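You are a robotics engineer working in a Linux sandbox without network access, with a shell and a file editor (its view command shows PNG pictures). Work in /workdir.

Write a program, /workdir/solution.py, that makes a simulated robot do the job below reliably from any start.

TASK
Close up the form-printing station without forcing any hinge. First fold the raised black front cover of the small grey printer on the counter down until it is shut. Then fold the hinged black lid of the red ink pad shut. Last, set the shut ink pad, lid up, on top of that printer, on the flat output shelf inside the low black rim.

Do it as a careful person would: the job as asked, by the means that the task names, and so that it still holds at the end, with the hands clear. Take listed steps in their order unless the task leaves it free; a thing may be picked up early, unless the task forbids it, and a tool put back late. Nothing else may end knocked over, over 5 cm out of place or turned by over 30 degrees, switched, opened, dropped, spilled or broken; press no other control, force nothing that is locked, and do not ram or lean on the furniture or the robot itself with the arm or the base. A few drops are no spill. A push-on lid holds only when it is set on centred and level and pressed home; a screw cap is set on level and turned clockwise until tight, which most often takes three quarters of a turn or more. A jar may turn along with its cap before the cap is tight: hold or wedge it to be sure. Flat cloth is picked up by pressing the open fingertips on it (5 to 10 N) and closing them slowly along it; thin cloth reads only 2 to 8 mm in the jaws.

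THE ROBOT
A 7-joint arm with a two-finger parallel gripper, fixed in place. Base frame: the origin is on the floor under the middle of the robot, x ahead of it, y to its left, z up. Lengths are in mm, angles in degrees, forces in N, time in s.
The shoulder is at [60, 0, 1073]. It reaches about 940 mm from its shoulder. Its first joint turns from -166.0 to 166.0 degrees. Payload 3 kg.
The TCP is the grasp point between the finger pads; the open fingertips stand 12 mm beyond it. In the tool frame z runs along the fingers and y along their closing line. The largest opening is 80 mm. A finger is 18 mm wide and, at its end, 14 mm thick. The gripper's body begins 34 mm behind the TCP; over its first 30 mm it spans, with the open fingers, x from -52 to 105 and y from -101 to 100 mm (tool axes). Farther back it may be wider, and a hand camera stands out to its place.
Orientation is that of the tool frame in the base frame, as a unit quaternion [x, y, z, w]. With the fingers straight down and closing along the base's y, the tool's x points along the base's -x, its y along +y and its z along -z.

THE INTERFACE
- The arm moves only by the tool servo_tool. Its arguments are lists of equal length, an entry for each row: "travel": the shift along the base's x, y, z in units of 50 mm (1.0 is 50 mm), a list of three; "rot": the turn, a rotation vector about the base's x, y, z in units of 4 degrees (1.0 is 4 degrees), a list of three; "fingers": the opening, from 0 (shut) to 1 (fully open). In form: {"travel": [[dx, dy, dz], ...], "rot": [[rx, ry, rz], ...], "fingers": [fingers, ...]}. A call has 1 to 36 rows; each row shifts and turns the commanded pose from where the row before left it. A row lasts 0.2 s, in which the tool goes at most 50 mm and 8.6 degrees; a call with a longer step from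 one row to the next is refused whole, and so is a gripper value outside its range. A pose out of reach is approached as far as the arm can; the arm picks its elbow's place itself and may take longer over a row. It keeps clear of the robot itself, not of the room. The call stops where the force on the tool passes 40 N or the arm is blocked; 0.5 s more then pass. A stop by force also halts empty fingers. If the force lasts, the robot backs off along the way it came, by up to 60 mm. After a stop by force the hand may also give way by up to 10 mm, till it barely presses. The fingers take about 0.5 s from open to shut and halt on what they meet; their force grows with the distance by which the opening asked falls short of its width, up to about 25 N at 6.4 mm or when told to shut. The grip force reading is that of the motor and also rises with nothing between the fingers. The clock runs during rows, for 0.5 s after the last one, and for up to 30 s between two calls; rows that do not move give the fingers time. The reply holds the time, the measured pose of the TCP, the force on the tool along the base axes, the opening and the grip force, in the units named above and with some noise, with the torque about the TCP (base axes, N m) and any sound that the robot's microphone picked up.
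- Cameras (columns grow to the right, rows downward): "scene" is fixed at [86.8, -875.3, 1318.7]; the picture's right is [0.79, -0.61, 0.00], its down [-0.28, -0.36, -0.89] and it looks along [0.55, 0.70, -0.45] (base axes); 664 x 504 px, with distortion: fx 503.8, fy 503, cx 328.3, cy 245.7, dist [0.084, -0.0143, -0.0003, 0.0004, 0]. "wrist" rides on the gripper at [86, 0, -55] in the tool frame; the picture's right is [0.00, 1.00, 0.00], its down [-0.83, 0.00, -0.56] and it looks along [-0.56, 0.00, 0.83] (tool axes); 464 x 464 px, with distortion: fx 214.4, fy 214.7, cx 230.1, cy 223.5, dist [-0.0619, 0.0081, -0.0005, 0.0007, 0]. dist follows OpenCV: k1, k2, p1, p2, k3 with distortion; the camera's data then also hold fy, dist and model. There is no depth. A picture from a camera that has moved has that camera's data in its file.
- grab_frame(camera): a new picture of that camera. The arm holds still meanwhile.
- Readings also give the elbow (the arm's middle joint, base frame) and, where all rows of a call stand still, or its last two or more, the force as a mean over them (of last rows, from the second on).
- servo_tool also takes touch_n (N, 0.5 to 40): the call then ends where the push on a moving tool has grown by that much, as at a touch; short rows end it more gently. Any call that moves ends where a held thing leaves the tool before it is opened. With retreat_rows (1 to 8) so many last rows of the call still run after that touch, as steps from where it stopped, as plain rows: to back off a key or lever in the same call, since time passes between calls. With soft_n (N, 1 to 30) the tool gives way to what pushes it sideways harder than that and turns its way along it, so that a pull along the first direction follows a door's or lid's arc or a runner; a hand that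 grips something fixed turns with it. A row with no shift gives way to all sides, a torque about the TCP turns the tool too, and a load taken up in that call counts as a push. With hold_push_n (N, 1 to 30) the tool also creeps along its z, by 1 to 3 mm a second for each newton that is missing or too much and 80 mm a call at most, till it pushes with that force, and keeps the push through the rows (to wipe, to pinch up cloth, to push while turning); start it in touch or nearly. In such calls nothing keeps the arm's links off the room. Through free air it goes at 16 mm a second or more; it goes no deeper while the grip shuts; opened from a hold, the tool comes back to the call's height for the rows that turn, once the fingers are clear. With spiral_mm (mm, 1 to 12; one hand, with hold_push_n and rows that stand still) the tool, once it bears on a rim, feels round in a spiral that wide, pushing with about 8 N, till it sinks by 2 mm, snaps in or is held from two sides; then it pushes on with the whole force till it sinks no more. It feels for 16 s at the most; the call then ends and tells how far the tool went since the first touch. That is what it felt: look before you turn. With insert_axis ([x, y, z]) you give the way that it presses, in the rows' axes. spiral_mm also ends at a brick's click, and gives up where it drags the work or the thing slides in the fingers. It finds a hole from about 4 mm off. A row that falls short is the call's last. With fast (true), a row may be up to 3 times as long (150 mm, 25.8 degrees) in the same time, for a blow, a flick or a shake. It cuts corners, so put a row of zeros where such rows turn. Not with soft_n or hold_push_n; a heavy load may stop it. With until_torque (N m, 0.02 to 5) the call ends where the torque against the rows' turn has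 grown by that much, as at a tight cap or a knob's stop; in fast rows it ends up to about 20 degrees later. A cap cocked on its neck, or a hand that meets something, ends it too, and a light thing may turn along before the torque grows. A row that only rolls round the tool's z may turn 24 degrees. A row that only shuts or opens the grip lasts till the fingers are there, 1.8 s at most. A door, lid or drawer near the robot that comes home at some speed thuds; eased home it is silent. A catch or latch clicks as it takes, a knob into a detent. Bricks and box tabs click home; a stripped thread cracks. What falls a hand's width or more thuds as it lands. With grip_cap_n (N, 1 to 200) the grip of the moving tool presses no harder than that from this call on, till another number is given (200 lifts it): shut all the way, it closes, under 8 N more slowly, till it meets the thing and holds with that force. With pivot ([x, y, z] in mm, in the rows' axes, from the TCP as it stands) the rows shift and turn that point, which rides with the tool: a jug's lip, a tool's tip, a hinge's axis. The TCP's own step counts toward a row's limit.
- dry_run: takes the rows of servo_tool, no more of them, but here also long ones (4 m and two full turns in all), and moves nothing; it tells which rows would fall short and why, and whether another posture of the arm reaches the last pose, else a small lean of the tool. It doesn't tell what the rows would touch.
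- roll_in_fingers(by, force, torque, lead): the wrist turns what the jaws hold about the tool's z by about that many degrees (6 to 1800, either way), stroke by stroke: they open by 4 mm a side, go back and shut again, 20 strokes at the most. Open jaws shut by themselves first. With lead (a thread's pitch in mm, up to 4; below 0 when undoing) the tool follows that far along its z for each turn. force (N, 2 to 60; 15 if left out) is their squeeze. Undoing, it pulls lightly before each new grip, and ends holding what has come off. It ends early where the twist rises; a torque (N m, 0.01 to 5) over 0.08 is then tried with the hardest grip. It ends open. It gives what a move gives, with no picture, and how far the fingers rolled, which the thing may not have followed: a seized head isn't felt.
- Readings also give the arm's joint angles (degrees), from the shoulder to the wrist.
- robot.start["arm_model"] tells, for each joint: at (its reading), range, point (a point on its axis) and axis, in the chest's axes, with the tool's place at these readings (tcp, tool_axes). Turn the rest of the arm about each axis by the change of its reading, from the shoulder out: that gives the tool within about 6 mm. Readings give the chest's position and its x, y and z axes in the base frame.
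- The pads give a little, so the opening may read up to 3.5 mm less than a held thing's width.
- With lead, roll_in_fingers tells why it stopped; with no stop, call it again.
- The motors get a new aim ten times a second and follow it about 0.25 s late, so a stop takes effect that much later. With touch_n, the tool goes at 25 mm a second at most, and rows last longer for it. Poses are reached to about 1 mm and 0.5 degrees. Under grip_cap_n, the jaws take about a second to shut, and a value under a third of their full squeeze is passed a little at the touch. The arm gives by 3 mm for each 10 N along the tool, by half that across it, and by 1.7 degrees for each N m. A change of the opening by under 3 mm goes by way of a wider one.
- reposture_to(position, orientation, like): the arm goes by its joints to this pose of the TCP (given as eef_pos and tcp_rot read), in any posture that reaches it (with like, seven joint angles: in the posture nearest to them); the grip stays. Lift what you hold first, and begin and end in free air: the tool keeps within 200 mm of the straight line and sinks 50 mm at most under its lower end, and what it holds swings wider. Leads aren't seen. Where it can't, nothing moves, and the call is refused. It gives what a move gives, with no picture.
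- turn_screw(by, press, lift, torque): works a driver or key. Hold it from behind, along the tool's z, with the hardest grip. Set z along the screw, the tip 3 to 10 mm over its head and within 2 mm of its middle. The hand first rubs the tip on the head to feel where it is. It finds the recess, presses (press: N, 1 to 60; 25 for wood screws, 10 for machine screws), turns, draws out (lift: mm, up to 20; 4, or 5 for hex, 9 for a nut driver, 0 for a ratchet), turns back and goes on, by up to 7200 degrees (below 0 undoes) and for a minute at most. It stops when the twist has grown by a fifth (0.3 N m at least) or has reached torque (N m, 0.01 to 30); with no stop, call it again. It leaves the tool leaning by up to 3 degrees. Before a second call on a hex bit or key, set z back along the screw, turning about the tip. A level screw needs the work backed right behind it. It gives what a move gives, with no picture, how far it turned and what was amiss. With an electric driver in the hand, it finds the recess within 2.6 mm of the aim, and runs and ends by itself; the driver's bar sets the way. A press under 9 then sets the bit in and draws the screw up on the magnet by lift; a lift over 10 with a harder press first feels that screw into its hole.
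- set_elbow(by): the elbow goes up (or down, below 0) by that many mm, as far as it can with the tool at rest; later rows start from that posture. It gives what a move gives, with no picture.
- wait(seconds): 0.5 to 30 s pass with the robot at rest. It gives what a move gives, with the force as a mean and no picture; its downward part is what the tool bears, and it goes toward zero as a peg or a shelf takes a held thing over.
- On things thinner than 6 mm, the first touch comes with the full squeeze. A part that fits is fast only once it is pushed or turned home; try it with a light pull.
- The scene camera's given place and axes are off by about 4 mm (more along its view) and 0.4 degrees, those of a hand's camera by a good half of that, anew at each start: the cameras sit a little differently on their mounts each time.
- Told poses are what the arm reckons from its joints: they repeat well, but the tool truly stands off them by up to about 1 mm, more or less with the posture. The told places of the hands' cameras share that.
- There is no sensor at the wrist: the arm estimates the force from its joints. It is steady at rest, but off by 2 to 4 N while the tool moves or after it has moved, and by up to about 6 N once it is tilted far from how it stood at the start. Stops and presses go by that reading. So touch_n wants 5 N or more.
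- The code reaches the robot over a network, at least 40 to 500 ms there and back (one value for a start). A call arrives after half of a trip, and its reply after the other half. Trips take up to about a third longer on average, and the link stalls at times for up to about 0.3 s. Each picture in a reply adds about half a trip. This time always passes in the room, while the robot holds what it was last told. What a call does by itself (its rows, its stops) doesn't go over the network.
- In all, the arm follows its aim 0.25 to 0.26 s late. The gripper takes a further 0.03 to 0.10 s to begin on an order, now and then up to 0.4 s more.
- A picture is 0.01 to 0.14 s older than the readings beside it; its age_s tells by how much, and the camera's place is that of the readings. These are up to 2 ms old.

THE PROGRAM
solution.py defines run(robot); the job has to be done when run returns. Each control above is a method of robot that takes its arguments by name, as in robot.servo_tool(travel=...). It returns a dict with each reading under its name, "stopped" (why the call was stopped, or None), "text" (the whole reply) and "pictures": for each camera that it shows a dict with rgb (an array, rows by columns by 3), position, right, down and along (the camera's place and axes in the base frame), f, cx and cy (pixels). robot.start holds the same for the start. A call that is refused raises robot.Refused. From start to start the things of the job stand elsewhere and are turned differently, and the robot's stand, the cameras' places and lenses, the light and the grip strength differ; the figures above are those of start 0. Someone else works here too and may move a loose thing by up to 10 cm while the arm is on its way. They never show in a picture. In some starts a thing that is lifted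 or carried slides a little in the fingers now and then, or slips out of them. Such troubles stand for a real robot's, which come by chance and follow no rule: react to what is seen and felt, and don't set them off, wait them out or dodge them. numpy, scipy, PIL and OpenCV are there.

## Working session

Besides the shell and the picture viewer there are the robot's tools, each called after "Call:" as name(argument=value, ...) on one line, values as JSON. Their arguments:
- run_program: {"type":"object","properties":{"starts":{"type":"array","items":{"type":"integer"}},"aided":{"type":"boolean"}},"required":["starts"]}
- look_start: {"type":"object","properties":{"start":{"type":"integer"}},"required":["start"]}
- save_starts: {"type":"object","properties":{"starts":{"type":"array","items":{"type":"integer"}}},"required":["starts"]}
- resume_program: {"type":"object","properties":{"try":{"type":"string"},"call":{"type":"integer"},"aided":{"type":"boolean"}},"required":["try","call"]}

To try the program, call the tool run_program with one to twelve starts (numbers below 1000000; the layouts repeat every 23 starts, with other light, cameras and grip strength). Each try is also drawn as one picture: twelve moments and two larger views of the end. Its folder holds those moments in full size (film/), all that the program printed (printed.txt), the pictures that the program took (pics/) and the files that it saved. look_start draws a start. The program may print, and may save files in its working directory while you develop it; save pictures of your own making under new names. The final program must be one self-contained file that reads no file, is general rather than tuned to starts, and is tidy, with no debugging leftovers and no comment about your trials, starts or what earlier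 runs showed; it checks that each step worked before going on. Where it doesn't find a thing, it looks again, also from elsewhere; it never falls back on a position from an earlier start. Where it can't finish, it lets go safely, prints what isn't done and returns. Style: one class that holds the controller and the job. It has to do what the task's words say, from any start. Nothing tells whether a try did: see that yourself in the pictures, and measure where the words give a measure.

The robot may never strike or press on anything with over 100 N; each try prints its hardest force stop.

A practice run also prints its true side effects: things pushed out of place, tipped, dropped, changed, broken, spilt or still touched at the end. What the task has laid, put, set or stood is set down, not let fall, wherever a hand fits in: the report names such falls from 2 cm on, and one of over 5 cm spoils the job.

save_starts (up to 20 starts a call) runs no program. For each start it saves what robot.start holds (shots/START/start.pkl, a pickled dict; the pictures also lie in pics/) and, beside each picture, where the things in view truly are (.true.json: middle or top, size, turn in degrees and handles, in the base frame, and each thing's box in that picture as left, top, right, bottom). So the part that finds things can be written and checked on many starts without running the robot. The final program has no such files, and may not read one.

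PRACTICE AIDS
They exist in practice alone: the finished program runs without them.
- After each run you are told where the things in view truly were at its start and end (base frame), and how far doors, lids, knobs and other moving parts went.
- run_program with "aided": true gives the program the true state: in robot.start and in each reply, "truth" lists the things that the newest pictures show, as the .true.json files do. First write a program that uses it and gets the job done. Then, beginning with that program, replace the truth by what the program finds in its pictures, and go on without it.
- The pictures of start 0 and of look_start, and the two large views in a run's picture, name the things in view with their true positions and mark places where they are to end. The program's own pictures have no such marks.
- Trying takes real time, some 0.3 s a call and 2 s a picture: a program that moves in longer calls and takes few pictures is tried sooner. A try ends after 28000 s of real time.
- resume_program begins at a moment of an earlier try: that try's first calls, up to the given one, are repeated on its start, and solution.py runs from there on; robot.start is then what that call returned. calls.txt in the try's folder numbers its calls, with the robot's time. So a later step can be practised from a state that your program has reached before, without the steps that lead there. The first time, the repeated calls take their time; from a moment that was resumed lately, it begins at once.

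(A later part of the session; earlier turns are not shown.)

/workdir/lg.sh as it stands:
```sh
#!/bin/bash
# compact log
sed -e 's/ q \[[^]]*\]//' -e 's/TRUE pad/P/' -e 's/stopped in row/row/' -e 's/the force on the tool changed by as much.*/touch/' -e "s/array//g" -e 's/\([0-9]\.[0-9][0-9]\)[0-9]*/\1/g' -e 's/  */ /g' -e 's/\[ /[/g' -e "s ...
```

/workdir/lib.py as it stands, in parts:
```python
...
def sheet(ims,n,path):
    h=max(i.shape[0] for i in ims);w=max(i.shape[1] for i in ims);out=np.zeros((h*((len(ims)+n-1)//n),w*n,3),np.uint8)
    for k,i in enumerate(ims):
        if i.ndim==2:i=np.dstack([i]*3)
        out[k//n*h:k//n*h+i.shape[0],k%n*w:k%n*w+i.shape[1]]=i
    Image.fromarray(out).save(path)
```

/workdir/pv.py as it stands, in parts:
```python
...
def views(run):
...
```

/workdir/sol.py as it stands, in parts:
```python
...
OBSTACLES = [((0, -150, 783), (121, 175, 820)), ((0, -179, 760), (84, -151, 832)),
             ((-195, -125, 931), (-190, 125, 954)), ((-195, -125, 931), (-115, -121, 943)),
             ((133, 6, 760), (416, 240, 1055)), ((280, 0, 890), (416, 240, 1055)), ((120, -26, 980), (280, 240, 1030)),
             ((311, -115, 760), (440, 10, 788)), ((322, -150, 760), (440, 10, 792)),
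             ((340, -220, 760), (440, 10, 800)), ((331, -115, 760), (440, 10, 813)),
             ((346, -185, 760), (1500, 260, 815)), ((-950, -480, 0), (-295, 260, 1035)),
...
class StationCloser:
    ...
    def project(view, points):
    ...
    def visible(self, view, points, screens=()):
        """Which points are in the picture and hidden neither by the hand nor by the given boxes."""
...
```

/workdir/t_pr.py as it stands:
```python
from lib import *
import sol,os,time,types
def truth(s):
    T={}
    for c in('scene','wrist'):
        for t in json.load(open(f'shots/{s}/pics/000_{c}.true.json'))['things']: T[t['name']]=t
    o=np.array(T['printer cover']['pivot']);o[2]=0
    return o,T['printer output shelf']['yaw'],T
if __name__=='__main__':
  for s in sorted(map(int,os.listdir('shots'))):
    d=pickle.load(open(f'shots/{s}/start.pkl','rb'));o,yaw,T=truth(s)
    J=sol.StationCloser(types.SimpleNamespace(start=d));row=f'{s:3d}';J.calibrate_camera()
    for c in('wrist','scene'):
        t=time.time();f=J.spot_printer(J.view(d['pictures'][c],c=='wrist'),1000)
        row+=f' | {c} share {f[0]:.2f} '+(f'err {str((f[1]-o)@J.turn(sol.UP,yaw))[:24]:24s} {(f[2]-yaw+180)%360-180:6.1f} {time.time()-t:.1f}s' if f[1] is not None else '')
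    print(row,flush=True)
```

View /workdir/runs/039_start19/film.png

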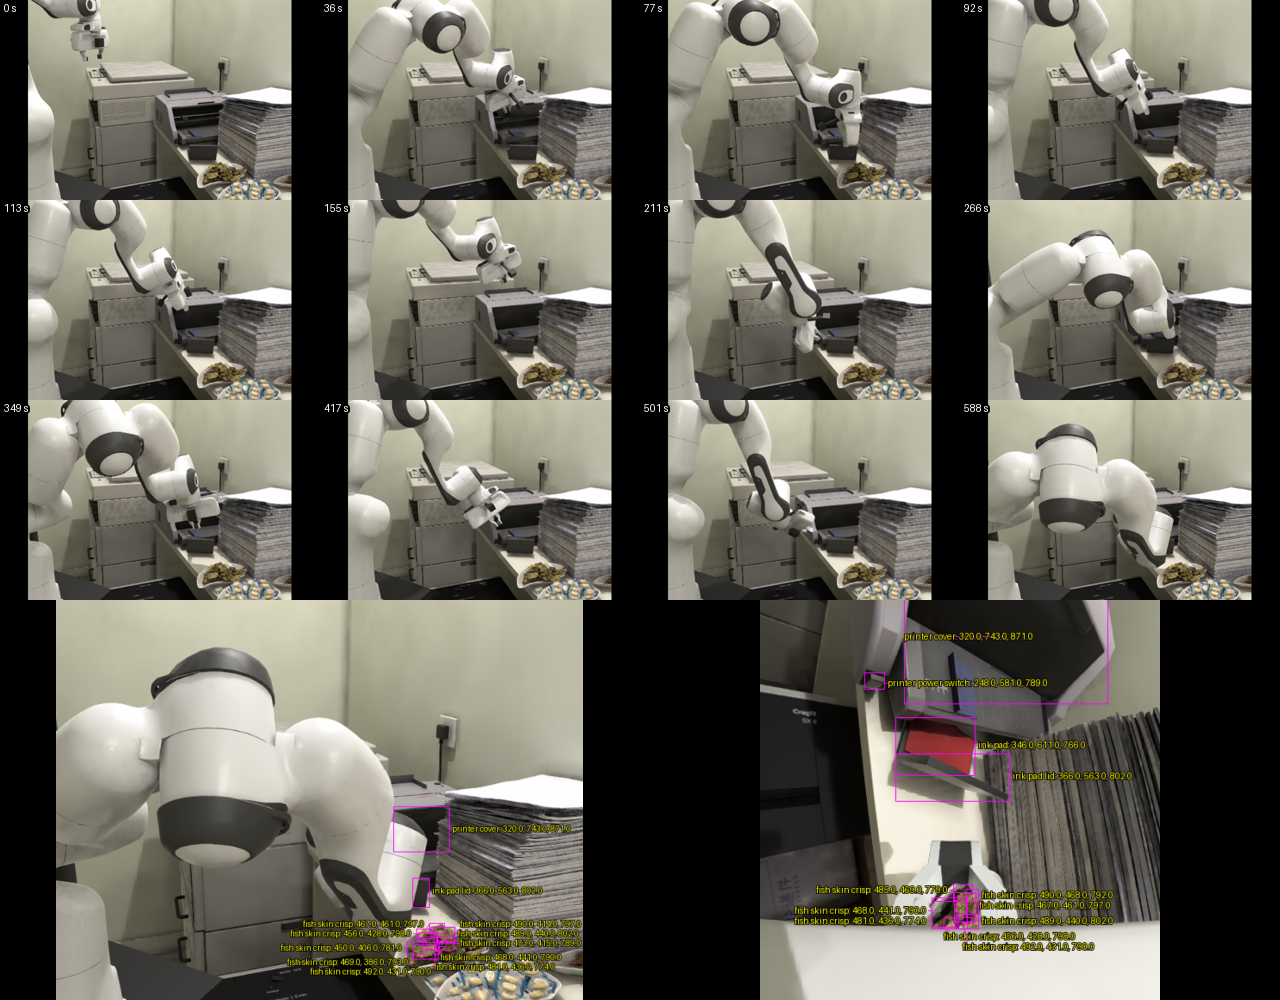

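```bash
cd /workdir && cat mont.py && cat t_plan.py && ls runs/039_start19/pics | wc -l && python mont.py 039_start19 4 16 m19.png
```

```text
import glob,sys
from PIL import Image, ImageDraw
d,a,b=sys.argv[1],int(sys.argv[2]),int(sys.argv[3])
fs=sorted(glob.glob(f'runs/{d}/pics/*wrist.png'))[a:b]
n=len(fs);S=348
W=Image.new('RGB',(4*S,(n+3)//4*S))
for i,f in enumerate(fs):
    im=Image.open(f).convert('RGB').resize((S,S)); ImageDraw.Draw(im).text((4,4),f.split('/')[-1],fill=(255,255,0))
    W.paste(im,(i%4*S,i//4*S))
W.save(sys.argv[4])
from lib import *
import sol,types,time,sys
from t_pr import truth
from sol import UP,Y
from scipy.spatial.transform import Rotation as Ro
class Fake:
    Refused=KeyError
    def __init__(s,d):s.start=d
def teleport(J,path):
    q=J.rehearse(J.joints(),path,False)
    while q is None: path=path[:-1];print('(short)',end='');q=J.rehearse(J.joints(),path,False)
    p,R=path[-1];J.reading=dict(J.reading,eef_pos=J.origin+J.axes@p,tcp_rot=Ro.from_matrix(J.axes@R).as_quat());J.reading['joint angles']=q
def job(s):
    d=pickle.load(open(f'shots/{s}/start.pkl','rb'));o,yaw,T=truth(s)
    J=sol.StationCloser(Fake(d));J.set_frame(o,yaw);J.gap=0
    def follow(path,rest=1,**k):teleport(J,path)
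    J.follow=follow;J.snap=lambda:True
    p=T['ink pad'];f=J.axes.T@(np.array(p['centre'])-o);f[2]=760
    return J,dict(foot=f,yaw=p['yaw']-yaw,angle=105)
np.set_printoptions(legacy='1.25')
C=np.mean(sol.FREE_COUNTER,0)
def lidplan(J,pad):
    a=np.linspace(pad['angle'],0,13);return J.first_workable(J.fold_options(J.lid(pad),a,np.interp(a,[0,35,75],[46,48,62]),[(0,0),(-30,4),(30,4)],[J.flap_box(J.cover(),0)]),0)
def grasping(J):
    G=J.grips();out='';t=time.time()
    for k in range(4):
        J.look(C,C+[0,-65,240]) or print('NOLOOK');g=J.plan_grasp(G,J.pad,8-2*k)
        if g:break
        J.slide_pad(J.pad);out+=f"slid{J.gap} "
    out+=f"grasp {g and round(g['room'])}"
    if g:
        c=np.array([p for p,R in g['carry']]);R=g['release'][1]
        out+=f" rel y{g['release'][0][1]:.0f} cam{R[1,0]:.1f} tilt{R[1,2]:.2f} lowy {c[c[:,2]<830,1].min():.0f} highy {c[c[:,2]>830,1].min():.0f} maxz {c[:,2].max():.0f} n {len(c)} t{time.time()-t:.1f}"
    return out
if __name__=='__main__':
  for s in map(int,sys.argv[1:]):
    J,pad=job(s);t=time.time()
    print(s,pad['foot'][:2],round((pad['yaw']+180)%360-180),J.look(np.array([-20,-70,931]),np.array([-20,-200,1180.]),[-90]),end=' ')
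    J.cover_angle=100;a=np.linspace(108,0,13);P=J.first_workable(J.fold_options(J.cover(),a,np.linspace(68,58,13),[(-110,0)],[J.box(*sol.PAD_ROOM)]),0)
    print('cov',round(P['room']),P['how'][1],P['how'][2].round().tolist(),P['how'][3].round().tolist(),end=' ');teleport(J,P['way']+J.chain(P['poses']+[J.backed(P['poses'][-1],45)],20));J.cover_angle=0
    J.look(C,C+[0,-65,240]);J.pad=pad;t=time.time()
    P=lidplan(J,pad)
    print('lid',P and (round(P['room']),P['how'][:2],P['how'][2].round().tolist(),P['how'][3].round().tolist(),P['how'][4]),end=' ')
    if P:teleport(J,P['way']+J.chain(P['poses']+[J.backed(P['poses'][-1],45)],20))
    pad['angle']=0;J.pad_stayed=lambda t:True;mv=J.shift;J.shift=lambda o,st,**k:(mv(o,st),k.get('touch_n'))[1]
    print(grasping(J),flush=True)
96
```

View /workdir/m19.png

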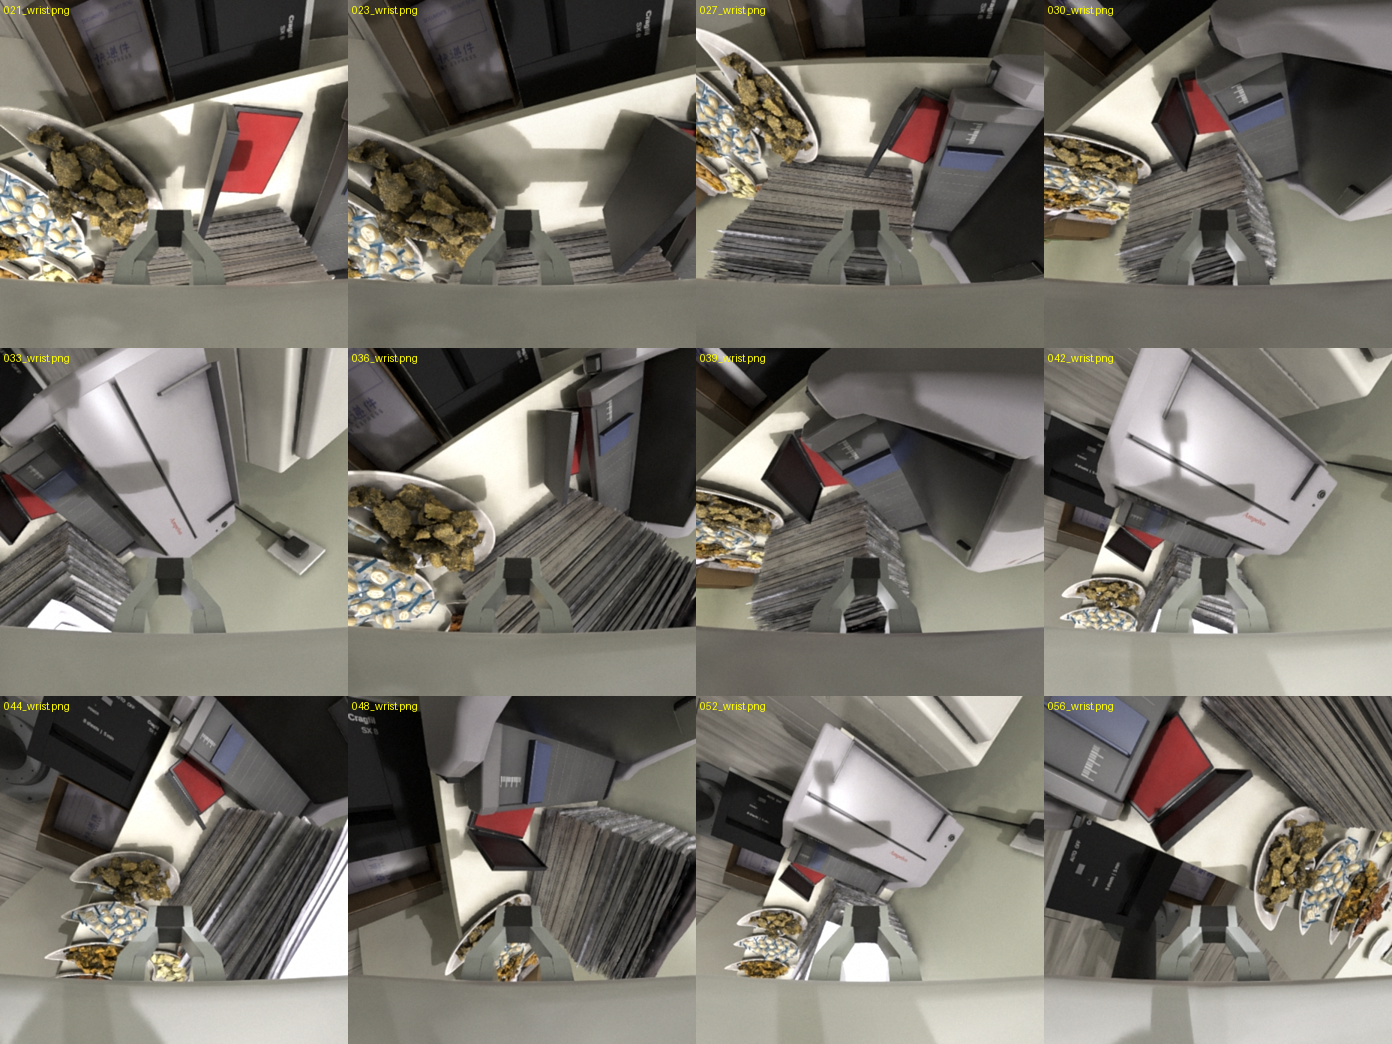

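```bash
cd /workdir && python - <<'E'
import re,glob,numpy as np
n=0
for f in sorted(glob.glob('runs/*/log.txt')):
    prev=None;has=False
    for l in open(f):
        m=re.search(r'TRUE pad \[([^\]]*)\] yaw (-?\d+) tilt (\S+) lid (\S+)',l)
        if not m: continue
        has=True
        p=np.array(m.group(1).split(),float);yaw=int(m.group(2));lid=m.group(4)
        g=re.search(r'gap ([\d.]+)',l)
        held=g and 60<float(g.group(1))<77
        if l.startswith('frame'):prev=None
        if prev is not None and abs(p[2]-766)<1 and abs(prev[0][2]-766)<1 and np.linalg.norm(p-prev[0])>22 and not held and 'hold_push' not in l and not prev[3]:
            print(f[5:-8],prev[0][:2],prev[1],'->',p[:2],yaw,'d',round(np.linalg.norm(p-prev[0])),'lid',prev[2],lid, l[:22].strip())
        prev=(p,yaw,lid,'hold_push' in l or held)
    n+=has
print(n)
E
```

```text
007_start0 [205.1 -85.3] -45 -> [ 165.4 -120.5] -46 d 53 lid 120.2 134.2 t81.2 n32 {'touch_n'
009_start12 [201.8 -77.9] 2 -> [220.8 -93.6] 1 d 25 lid 105.1 105.1 t24.1 n5  at [  33.8
009_start15 [423. 556.] 119 -> [229.6 -56.6] 164 d 642 lid 105.1 105.1 t24.5 n1  at [ -73.2
010_start12 [201.8 -77.9] 2 -> [221.  -92.9] 1 d 24 lid 105.1 105.1 t23.4 n15  at [  36.
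010_start15 [423. 556.] 119 -> [230.7 -56.2] 164 d 642 lid 105.1 105.1 t20.4 n1  at [ -72.4
010_start3 [400. 533.] 123 -> [229.3 -92.4] 168 d 648 lid 105.1 105.1 t19.8 n1  at [ -80.4
010_start6 [255.1 -67.3] -94 -> [ 255.  -123.5] -93 d 56 lid 105.1 105.1 t16.8 n14  at [  35.
011_start12 [202.7 -74. ] 2 -> [221.  -93.3] 1 d 27 lid 105.1 105.1 t26.4 n17  at [  35.
012_start3 [400. 533.] 123 -> [229.1 -91.6] 168 d 648 lid 105.1 105.1 t18.8 n1  at [ -80.7
012_start30 [229.6 -76.7] -56 -> [162.4 -74.8] -68 d 67 lid 105.1 105.2 t60.2 n6 {'touch_n':
012_start33 [255.4 -97.2] 105 -> [219.7 -87.6] 105 d 37 lid 105.1 105.1 t23.2 n17  at [  34.
015_start6 [255.1 -67.3] -94 -> [ 255.  -123.4] -93 d 56 lid 105.1 105.1 t17.5 n16  at [  35.
018_start6 [255.1 -67.3] -94 -> [ 254.9 -123.9] -93 d 57 lid 105.1 105.1 t17.4 n17  at [  35.
019_start17 [ 213.7 -107.2] -1 -> [ 198.3 -125.5] -1 d 24 lid 105.1 105.1 t27.9 n17  at [  35.
019_start22 [ 215.9 -123.1] 160 -> [208.8 -60.1] 172 d 63 lid 105.1 105.1 t48.4 n7 {'touch_n':
020_start17 [ 213.7 -107.2] -1 -> [ 197.8 -125.1] -1 d 24 lid 105.1 105.1 t26.2 n16  at [  35.
021_start44 [ 204.7 -128.5] -180 -> [ 175.7 -119.5] -173 d 30 lid 105.1 105.2 t48.5 n6 {'touch_n':
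021_start47 [191.5 -82.1] 11 -> [ 226.2 -110. ] 10 d 45 lid 105.1 105.1 t26.6 n17  at [  35.
022_start12 [202.7 -74. ] 2 -> [221.1 -92.8] 1 d 26 lid 105.1 105.1 t23.8 n17  at [  34.
023_start12 [202.7 -74. ] 2 -> [221.1 -92.9] 1 d 26 lid 105.1 105.1 t26.4 n17  at [  35.
026_start108 [234.6 -99.1] -89 -> [155.5 -77.5] -88 d 82 lid -0.0 -0.0 t149.7 n25  at [242.
027_start6 [255.1 -67.3] -94 -> [ 254.9 -123.7] -93 d 56 lid 105.1 105.1 t19.7 n17  at [  35.
030_start224 [201.3 -65.2] -1 -> [ 198.3 -125.4] -1 d 60 lid 105.1 105.1 t19.4 n19  at [ 277.
030_start251 [ 180.7 -123.6] 179 -> [ 205.  -128.1] 180 d 25 lid 105.1 105.1 t23.3 n19  at [ 277.
039_start19 [191.8 -90.7] -109 -> [137.3 -71.8] -112 d 58 lid 105.1 104.8 t80.7 n7 {'touch_n':
039_start6 [255.1 -67.3] -94 -> [ 254.9 -123.7] -93 d 56 lid 105.1 105.1 t22.3 n17  at [  35.
039_start9 [209.8 -72.4] 117 -> [223.4 -96.8] 116 d 28 lid 105.1 105.1 t30.0 n17  at [  34.
71
```

```bash
cd /workdir && ./lg.sh 039_start9 200 | sed -n 18,110p | grep -v '^plan\|^stayed True'
```

```text
spot_pad {foot: ([223. , -96.1, 760. ]), yaw: 116.28, angle: 104.5, share: 0.89} P [223.4 -96.8 766. ] yaw 116 tilt 0 lid 105.1 cov -0.0
 t74.6 n9 at [144.9 -135.7 862.9] F [-0.1 0.1 2.8] gap 0.0 P [223.4 -96.8 766. ] yaw 116 tilt 0 lid 105.1 cov -0.0 
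 t77.6 n7 {touch_n: 8} at [144.5 -135.6 833.2] F [-0.3 1.2 1.1] gap 0.0 P [223.4 -96.8 766. ] yaw 116 tilt 0 lid 105.1 cov -0.0 
 t85.4 n32 {touch_n: 9} at [239.7 -92.7 797.6] F [-1.2 2.1 -0.4] gap 0.0 P [228.4 -94.7 766. ] yaw 115 tilt 0 lid 6.4 cov -0.0 
 t89.8 n29 {touch_n: 5} at [239.8 -91.9 792.5] F [-0.4 0.8 2.7] gap 0.0 P [228.4 -94.7 766. ] yaw 115 tilt 0 lid -0.0 cov -0.0 HEARD thud STOP row 18: touch
 t91.7 n5 at [240.6 -102.3 839.9] F [0.4 1.3 0.4] gap 0.0 P [228.4 -94.7 766. ] yaw 115 tilt 0 lid -0.0 cov -0.0 
fold True shut pose [240. -91.8 793.2]
 t94.0 n6 at [165.9 -161.4 916.5] F [-0.9 -0.7 1.4] gap 0.0 P [228.4 -94.7 766. ] yaw 115 tilt 0 lid -0.0 cov -0.0 
spot_pad {foot: ([227.5, -94.8, 760. ]), yaw: 114.83, angle: 0, share: 1.0} P [228.4 -94.7 766. ] yaw 115 tilt 0 lid -0.0 cov -0.0
grasp (90, 8) None 0.1 s
 t100.6 n17 at [235. -83.9 815.4] F [-1.3 0.3 -0.4] gap 0.0 P [228.4 -94.7 766. ] yaw 115 tilt 0 lid -0.0 cov -0.0 
 t103.0 n5 {touch_n: 8} at [235.7 -82.6 795.1] F [0. 1.1 1.4] gap 0.0 P [228.4 -94.7 766. ] yaw 115 tilt 0 lid -0.0 cov -0.0 
 t106.1 n13 {touch_n: 5} at [235.6 -82.7 789.8] F [1.6 -0.5 2.9] gap 0.0 P [228.4 -94.7 766. ] yaw 115 tilt 0 lid -0.0 cov -0.0 STOP row 12: touch
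 t107.8 n4 {hold_push_n: 7, insert_axis: [0, 0, -1]} at [237.2 -101.4 789.1] F [-0.8 3.3 6. ] gap 0.0 P [229.7 -113.1 766. ] yaw 115 tilt 0 lid -0.0 cov -0.0 
 t109.3 n3 at [237.4 -103.6 821.7] F [-1.3 0.4 0.9] gap 0.0 P [229.7 -113.1 766. ] yaw 115 tilt 0 lid -0.0 cov -0.0 
 t113.4 n15 at [166. -159.9 916.5] F [-1.2 -0.8 1.6] gap 0.0 P [229.7 -113.1 766. ] yaw 115 tilt 0 lid -0.0 cov -0.0 
spot_pad {foot: ([228.6, -113.1, 760. ]), yaw: 114.8, angle: 0, share: 0.92} P [229.7 -113.1 766. ] yaw 115 tilt 0 lid -0.0 cov -0.0
grasp (90, 6) None 0.1 s
 t116.4 n1 at [166. -159.9 916.4] F [-1. 0. 1.1] gap 69.9 P [229.7 -113.1 766. ] yaw 115 tilt 0 lid -0.0 cov -0.0 
 t119.2 n8 at [229.1 -113.6 812.9] F [1.8 1.5 0.9] gap 69.9 P [229.7 -113.1 766. ] yaw 115 tilt 0 lid -0.0 cov -0.0 
 t121.5 n5 {touch_n: 8} at [228.1 -112.7 791.8] F [0.4 0.8 1.7] gap 69.9 P [229.7 -113.1 766. ] yaw 115 tilt 0 lid -0.0 cov -0.0 
 t124.0 n13 {touch_n: 5} at [228. -112.5 787.7] F [0.3 -1.3 3. ] gap 69.9 P [229.7 -113.1 766. ] yaw 115 tilt 0 lid -0.0 cov -0.0 STOP row 9: touch
 t134.5 n45 {hold_push_n: 7, insert_axis: [0, 0, -1]} at [231.5 -116.4 787.5] F [3. -0.4 7.7] gap 69.9 P [231.1 -111.7 766. ] yaw 7 tilt 0 lid -0.0 cov -0.0 
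 t136.0 n3 at [232. -116.5 820.7] F [-0.8 0.1 0. ] gap 69.9 P [231.1 -113.1 766. ] yaw 7 tilt 0 lid -0.0 cov -0.0 
 t140.3 n16 at [278.3 -160.9 917. ] F [-0.7 -1.4 1.2] gap 69.9 P [231.1 -113.1 766. ] yaw 7 tilt 0 lid -0.0 cov -0.0 
spot_pad {foot: ([230.1, -113.4, 760. ]), yaw: 7.47, angle: 0, share: 1.0} P [231.1 -113.1 766. ] yaw 7 tilt 0 lid -0.0 cov -0.0
grasp (90, 4) (([0. , 0. , 15.6]), ([0.5, 0. , -0.9]), ([0.9, 0. , 0.5]), ([-127. , 0. , 946.6]), ([0. , 0.9, 0.5]), 18.7, 44) 0.5 s
 t143.3 n1 at [278.4 -160.8 917. ] F [-2. -1.1 0.4] gap 79.9 P [231.1 -113.1 766. ] yaw 7 tilt 0 lid -0.0 cov -0.0 
 t152.2 n36 at [205.7 -116.9 814.2] F [0.4 -0.9 2. ] gap 79.9 P [231.1 -113.1 766. ] yaw 7 tilt 0 lid -0.0 cov -0.0 
 t154.1 n3 at [217.7 -114.5 799. ] F [0.4 0.1 2.6] gap 79.9 P [231.1 -113.1 766. ] yaw 7 tilt 0 lid -0.0 cov -0.0 
 t156.8 n9 {touch_n: 7} at [231.4 -112.1 774.8] F [-0.7 -0.1 1.4] gap 79.9 P [231.1 -113.1 766. ] yaw 7 tilt 0 lid -0.0 cov -0.0 
 t158.4 n1 at [231.4 -112.4 774.8] F [1.5 0.3 0.2] gap 71.7 P [231.1 -111.7 766. ] yaw 7 tilt 0 lid -0.0 cov -0.0 
 t160.5 n44 at [230.6 -112.3 817. ] F [0.8 0.6 1.8] gap 0.0 P [230.4 -112.4 766. ] yaw 10 tilt 0 lid -0.0 cov -0.0 STOP row 7: the held thing left the tool; the commanded pose is now the measured one
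 t162.8 n6 at [164.7 -161.4 915.8] F [-0.5 0.4 0.4] gap 0.0 P [230.4 -112.4 766. ] yaw 10 tilt 0 lid -0.0 cov -0.0 
spot_pad {foot: ([230.4, -112.4, 760. ]), yaw: 10.12, angle: 0, share: 0.95} P [230.4 -112.4 766. ] yaw 10 tilt 0 lid -0.0 cov -0.0
grasp (90, 4) (([0. , 0. , 15.6]), ([0.5, 0. , -0.9]), ([0.9, 0. , 0.5]), ([-127. , 0. , 946.6]), ([0. , 0.9, 0.5]), 18.5, 44) 0.4 s
 t165.9 n1 at [164.8 -161.5 915.7] F [0.6 -0.4 0.4] gap 80.0 P [230.4 -112.4 766. ] yaw 10 tilt 0 lid -0.0 cov -0.0 
 t168.0 n5 at [208.1 -116.7 814.1] F [-1.1 -0.8 2.4] gap 80.0 P [230.4 -112.4 766. ] yaw 10 tilt 0 lid -0.0 cov -0.0 
 t169.6 n2 at [217.9 -114.8 798.8] F [-0.4 -0.9 0.9] gap 80.0 P [230.4 -112.4 766. ] yaw 10 tilt 0 lid -0.0 cov -0.0 
 t172.3 n9 {touch_n: 7} at [229.9 -113.2 775.4] F [-0.3 -1.3 1.8] gap 80.0 P [230.4 -112.4 766. ] yaw 10 tilt 0 lid -0.0 cov -0.0 
 t173.9 n1 at [229.9 -113.2 775.5] F [0.4 -0.4 1.6] gap 71.7 P [231.1 -113.1 766. ] yaw 10 tilt 0 lid 0.0 cov -0.0 
 t175.9 n44 at [229.9 -111.9 816.1] F [-0.4 -0.4 1.7] gap 0.0 P [231.1 -113.1 766. ] yaw 10 tilt 0 lid 0.0 cov -0.0 STOP row 7: the held thing left the tool; the commanded pose is now the measured one
 t178.2 n6 at [164.6 -161.6 915.7] F [-0.6 1. 1.8] gap 0.0 P [231.1 -113.1 766. ] yaw 10 tilt 0 lid 0.0 cov -0.0 
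spot_pad {foot: ([230.6, -112.8, 760. ]), yaw: 10.49, angle: 0, share: 0.90} P [231.1 -113.1 766. ] yaw 10 tilt 0 lid 0.0 cov -0.0
grasp (90, 4) (([0. , 0. , 15.6]), ([0.5, 0. , -0.9]), ([0.9, 0. , 0.5]), ([-127. , 0. , 946.6]), ([0. , 0.9, 0.5]), 18.9, 44) 0.3 s
 t181.3 n1 at [164.7 -161.6 915.6] F [-1.1 -0.3 1.1] gap 80.0 P [231.1 -113.1 766. ] yaw 10 tilt 0 lid 0.0 cov -0.0 
 t183.4 n5 at [209.2 -117.8 814.5] F [-1.3 1.1 2. ] gap 80.0 P [231.1 -113.1 766. ] yaw 10 tilt 0 lid 0.0 cov -0.0 
 t185.1 n2 at [218.2 -114.7 798.2] F [-0.4 -1.3 2.1] gap 80.0 P [231.1 -113.1 766. ] yaw 10 tilt 0 lid 0.0 cov -0.0 
 t187.7 n9 {touch_n: 7} at [231.5 -112.6 775.7] F [0.4 -1.4 -0.4] gap 80.0 P [231.1 -113.1 766. ] yaw 10 tilt 0 lid 0.0 cov -0.0 
 t189.6 n1 at [231.2 -112.7 775.6] F [0.6 0.8 1.2] gap 71.7 P [231.1 -113.1 766. ] yaw 10 tilt 0 lid 0.0 cov -0.0 
 t200.1 n44 at [-127.3 -0.2 961.3] F [-0.9 -1.3 0.8] gap 71.5 P [-127. 0.6 941. ] yaw 90 tilt 6 lid 5.7 cov -0.0 
 t203.1 n21 {touch_n: 5, grip_cap_n: 8} at [-127.4 -0.2 953.8] F [0.7 2. 2.6] gap 71.8 P [-127. 0.6 937. ] yaw 90 tilt 0 lid -0.0 cov -0.0 HEARD thud STOP row 12: touch
 t204.8 n1 at [-127.4 -0.2 953.7] F [0.3 1.3 2.2] gap 80.0 P [-127. 0.6 937. ] yaw 90 tilt 0 lid -0.0 cov -0.0 
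 t207.0 n7 {grip_cap_n: 200} at [-127.5 -0.2 1003.6] F [0.3 0.4 0.7] gap 80.0 P [-127. 0.6 937. ] yaw 90 tilt 0 lid -0.0 cov -0.0 
 t208.9 n1 at [-127.4 -0.1 1003.5] F [0.3 1.4 0.1] gap 0.0 P [-127. 0.6 937. ] yaw 90 tilt 0 lid -0.0 cov -0.0 
 t211.3 n8 {touch_n: 8} at [-127.8 -0.2 966.1] F [-1.6 -0.8 2.2] gap 0.0 P [-127. 0.6 937. ] yaw 90 tilt 0 lid -0.0 cov -0.0 
 t214.2 n13 {touch_n: 5} at [-127.6 -0.4 961.3] F [0.2 1.2 0.9] gap 0.0 P [-127. 0.6 937. ] yaw 90 tilt 0 lid -0.0 cov -0.0 STOP row 11: touch
 t215.7 n3 at [-127.8 -0.4 995.7] F [-0.4 1.8 1.8] gap 0.0 P [-127. 0.6 937. ] yaw 90 tilt 0 lid -0.0 cov -0.0 
 t219.0 n11 at [-151. -146.5 1058. ] F [0.1 -0.2 1.9] gap 0.0 P [-127. 0.6 937. ] yaw 90 tilt 0 lid -0.0 cov -0.0 
spot_pad {foot: ([-127.5, 2.1, 931. ]), yaw: 90.16, angle: 0, share: 1.0} P [-127. 0.6 937. ] yaw 90 tilt 0 lid -0.0 cov -0.0
```

```bash
cd /workdir && cat lib.py | head -60; cat pv.py | head -40; ls runs/039_start19
```

```text
import numpy as np, cv2, pickle, json
from PIL import Image
np.set_printoptions(precision=1,suppress=True,linewidth=160)
class Cam:
    def __init__(s,p,S=np.eye(3),o=np.zeros(3)):
        s.rgb=p['rgb'];s.c=S.T@(np.array(p['position'])-o);s.R=np.stack([p['right'],p['down'],p['along']])@S
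        s.K=np.array([[p['f'],0,p['cx']],[0,p['fy'],p['cy']],[0,0,1.]]);s.d=np.array(p['dist'],float)
    def proj(s,P):
        q=(np.asarray(P,float)-s.c)@s.R.T;z=np.maximum(q[...,2],1e-3);x=q[...,0]/z;y=q[...,1]/z;r=np.minimum(x*x+y*y,4);k1,k2,p1,p2,k3=s.d
        f=1+k1*r+k2*r*r
        return np.stack([s.K[0,0]*(x*f+2*p1*x*y+p2*(r+2*x*x))+s.K[0,2],s.K[1,1]*(y*f+p1*(r+2*y*y)+2*p2*x*y)+s.K[1,2]],-1)
    def ray(s,uv):
        n=cv2.undistortPointsIter(np.array(uv,float).reshape(-1,1,2),s.K,s.d,None,None,(3,30,1e-8)).reshape(-1,2)
        r=np.c_[n,np.ones(len(n))]@s.R;return r/np.linalg.norm(r,axis=1,keepdims=True)
    def plane(s,uv,ax,v):
        r=s.ray(uv);return s.c+r*((v-s.c[ax])/r[:,ax])[:,None]
    def ortho(s,ax,v,ra,rb,sc=2,grid=50,gain=1):
        a=np.arange(ra[0],ra[1],1/sc);b=np.arange(rb[1],rb[0],-1/sc);A,B=np.meshgrid(a,b)
        L=[A,B];L.insert(ax,np.full_like(A,v));uv=s.proj(np.stack(L,-1)).astype(np.float32)
        im=cv2.remap(s.rgb,uv[...,0],uv[...,1],cv2.INTER_CUBIC)
        im=(255*(im/255.)**(1/gain)).astype(np.uint8)
        if grid:
            for x in range(int(np.ceil(ra[0]/grid))*grid,ra[1],grid):
                i=int((x-ra[0])*sc);im[::4,i]=(0,255,0);cv2.putText(im,str(x),(i+2,12),0,.4,(255,255,0))
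            for y in range(int(np.ceil(rb[0]/grid))*grid+ (grid if rb[0]%grid==0 else 0),rb[1],grid):
                j=int((rb[1]-y)*sc);im[j,::4]=(0,255,0);cv2.putText(im,str(y),(2,j-2),0,.4,(255,255,0))
        return im
def tri(obs):
    A=np.zeros((3,3));b=np.zeros(3)
    for c,uv in obs:
        r=c.ray(uv)[0];M=np.eye(3)-np.outer(r,r);A+=M;b+=M@c.c
    P=np.linalg.solve(A,b);return P,[round(float(np.linalg.norm(c.proj(P)-uv)),1) for c,uv in obs]
def sheet(ims,n,path):
    h=max(i.shape[0] for i in ims);w=max(i.shape[1] for i in ims);out=np.zeros((h*((len(ims)+n-1)//n),w*n,3),np.uint8)
    for k,i in enumerate(ims):
        if i.ndim==2:i=np.dstack([i]*3)
        out[k//n*h:k//n*h+i.shape[0],k%n*w:k%n*w+i.shape[1]]=i
    Image.fromarray(out).save(path)
from lib import *
import sol,types,sys,glob,itertools,time,os
from sol import UP
np.set_printoptions(legacy='1.25')
def views(run):
    s=run.split('start')[1];f=f'runs/{run}/start.pkl'
    d=pickle.load(open(f if os.path.exists(f) else f'shots/{s}/start.pkl','rb'))
    J=sol.StationCloser(types.SimpleNamespace(start=d));J.calibrate_camera();seen=[]
    for k,v in enumerate(pickle.load(open(f'runs/{run}/views.pkl','rb'))):
        J.reading=v['reading'];J.origin,J.axes=np.zeros(3),np.eye(3);J.set_frame(v['origin'],np.degrees(np.arctan2(v['axes'][1,0],v['axes'][0,0])))
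        T=v['truth'];p=T.get('ink pad');tp=None;J.cover_angle=T.get('printer cover',{}).get('now',80)
        if p:
            f=J.axes.T@(np.array(p['centre'])-J.origin);f[2]-=6
            tp=dict(foot=f,yaw=p['yaw']-np.degrees(np.arctan2(J.axes[1,0],J.axes[0,0])),angle=max(0,round(T['ink pad lid']['now'],1)))
        key=np.r_[J.pose()[0],J.pose()[1].ravel()*100,tp['foot'] if tp else [0]*3,tp['angle'] if tp else 0]
        if any(abs(key-q).max()<4 for q in seen):continue
        seen.append(key)
        yield k,J,J.view(v['picture']),tp,v
def draw(J,view,pads,sc=1.5,crop=None):
    im=cv2.resize(view['rgb'],None,fx=sc,fy=sc,interpolation=cv2.INTER_CUBIC);im=(255*(im/255.)**.7).astype(np.uint8)
    for pad,col in pads:
        if not pad: continue
        B=J.pad_boxes(pad);O=[J.edges(view,B,(),True)[0].reshape(-1,3)]
        for u,w in (J.project(view,np.concatenate(O))+.5)*sc-.5: cv2.circle(im,(int(round(u)),int(round(w))),1,col,-1)
    if crop:
        u,w=(J.project(view,pads[0][0]['foot']+20*UP)*sc).astype(int).clip(0,int(464*sc));im=np.pad(im,((crop,crop),(crop,crop),(0,0)))[w:w+2*crop,u:u+2*crop].copy()
    return im
def err(f,tp):
    if not f:return 'None'
    return f"{(f['foot']-tp['foot'])[:2]} yaw {(f['yaw']-tp['yaw']+(180 if tp['angle'] else 90))%(360 if tp['angle'] else 180)-(180 if tp['angle'] else 90):.1f} ang {f['angle']:.0f}/{tp['angle']:.0f} share {f['share']:.2f}"
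if __name__=='__main__':
  for run in sys.argv[1:]:
    for k,J,view,tp,v in views(run):
        if not tp or not J.visible(view,tp['foot'][None])[0]:continue
        if np.linalg.norm(view['place']-tp['foot'])>440:continue
        print(run,k,v['tag'],'cam',view['place']-tp['foot'],'| spot',err(J.spot_pad(view,sol.FREE_COUNTER if tp['foot'][2]<900 else sol.PRINTER_TOP),tp),'| fit',err(J.fit_pad(view,tp,8,True),tp))
calls.txt
film
film.png
log.txt
pics
printed.txt
solution.py
start.pkl
views.pkl
```

```bash
cd /workdir && export OMP_NUM_THREADS=1 && cat > t50.py <<'E'
from pv import *
ims=[]
def drawbox(im,J,view,c,sc,col):
    P=np.array(list(itertools.product(*zip(*c))),float)
    for a,b in itertools.combinations(P,2):
        if (a!=b).sum()==1:
            q=(J.project(view,np.linspace(a,b,40))+.5)*sc-.5
            cv2.polylines(im,[q.round().astype(np.int32)],False,col,1)
for k,J,view,tp,v in views('039_start19'):
    if not J.visible(view,np.array([[121,-100,800.]]))[0]:continue
    print(k,view['place'])
    if k in map(int,sys.argv[1:]):
        sc=2.5
        im=cv2.resize(view['rgb'],None,fx=sc,fy=sc,interpolation=cv2.INTER_CUBIC);im=(255*(im/255.)**.6).astype(np.uint8)
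        drawbox(im,J,view,sol.OBSTACLES[0],sc,(0,255,0));drawbox(im,J,view,sol.OBSTACLES[1],sc,(0,255,255))
        crop=330;u,w=(J.project(view,np.array([110,-90,790.]))*sc).astype(int).clip(0,int(464*sc));im=np.pad(im,((crop,crop),(crop,crop),(0,0)))[w:w+2*crop,u:u+2*crop].copy()
        cv2.putText(im,str(k),(5,20),0,.7,(255,255,0));ims.append(im)
if ims:sheet(ims,2,'v/tray.png')
E
python t50.py
```

```text
0 [ -21.7 -202.4 1184.4]
1 [ 223.1 -152.2 1005.5]
2 [ 191.9 -285.   931.7]
3 [ 253.5 -202.9  923.6]
5 [ 169.2 -217.3  975.3]
6 [  74.4 -225.9  954.3]
7 [ -25.2 -151.7 1146.8]
8 [ 292.3 -207.   974.8]
9 [  30.  -210.4  954.5]
10 [ -95.1  -95.2 1176.4]
11 [ 220.6 -174.4 1096.6]
12 [  72.7 -227.1  954.1]
13 [ -93.3 -121.2 1265.4]
14 [ 153.5 -115.5  985.9]
15 [  75.8 -225.3  955.4]
16 [ 294.7 -208.8  972.9]
17 [ 166.  -220.7  953.2]
18 [ -92.7  -97.8 1176.6]
19 [ 222.9 -177.8 1095. ]
20 [ 197.  -224.2  952.2]
21 [ 111.8 -137.1  891.2]
23 [ 132.  -268.   933.6]
25 [ 153.2 -115.   988. ]
26 [ 134.3 -266.   934. ]
28 [  74.4 -225.   955.6]
29 [ 222.3 -150.7 1006. ]
30 [ 196.6 -227.3  952.8]
31 [ 170.7 -219.2  973.9]
32 [ 136.9 -266.5  931.2]
33 [ 292.2 -208.4  974.7]
41 [ 220.9 -172.  1095.4]
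42 [ 193.4 -226.8  955.9]
44 [ 151.6 -112.   984.3]
45 [ 196.3 -224.8  955.3]
```

```bash
cd /workdir && export OMP_NUM_THREADS=1 && python t50.py 2 14 21 23 >/dev/null
```

```text
(no output)
```

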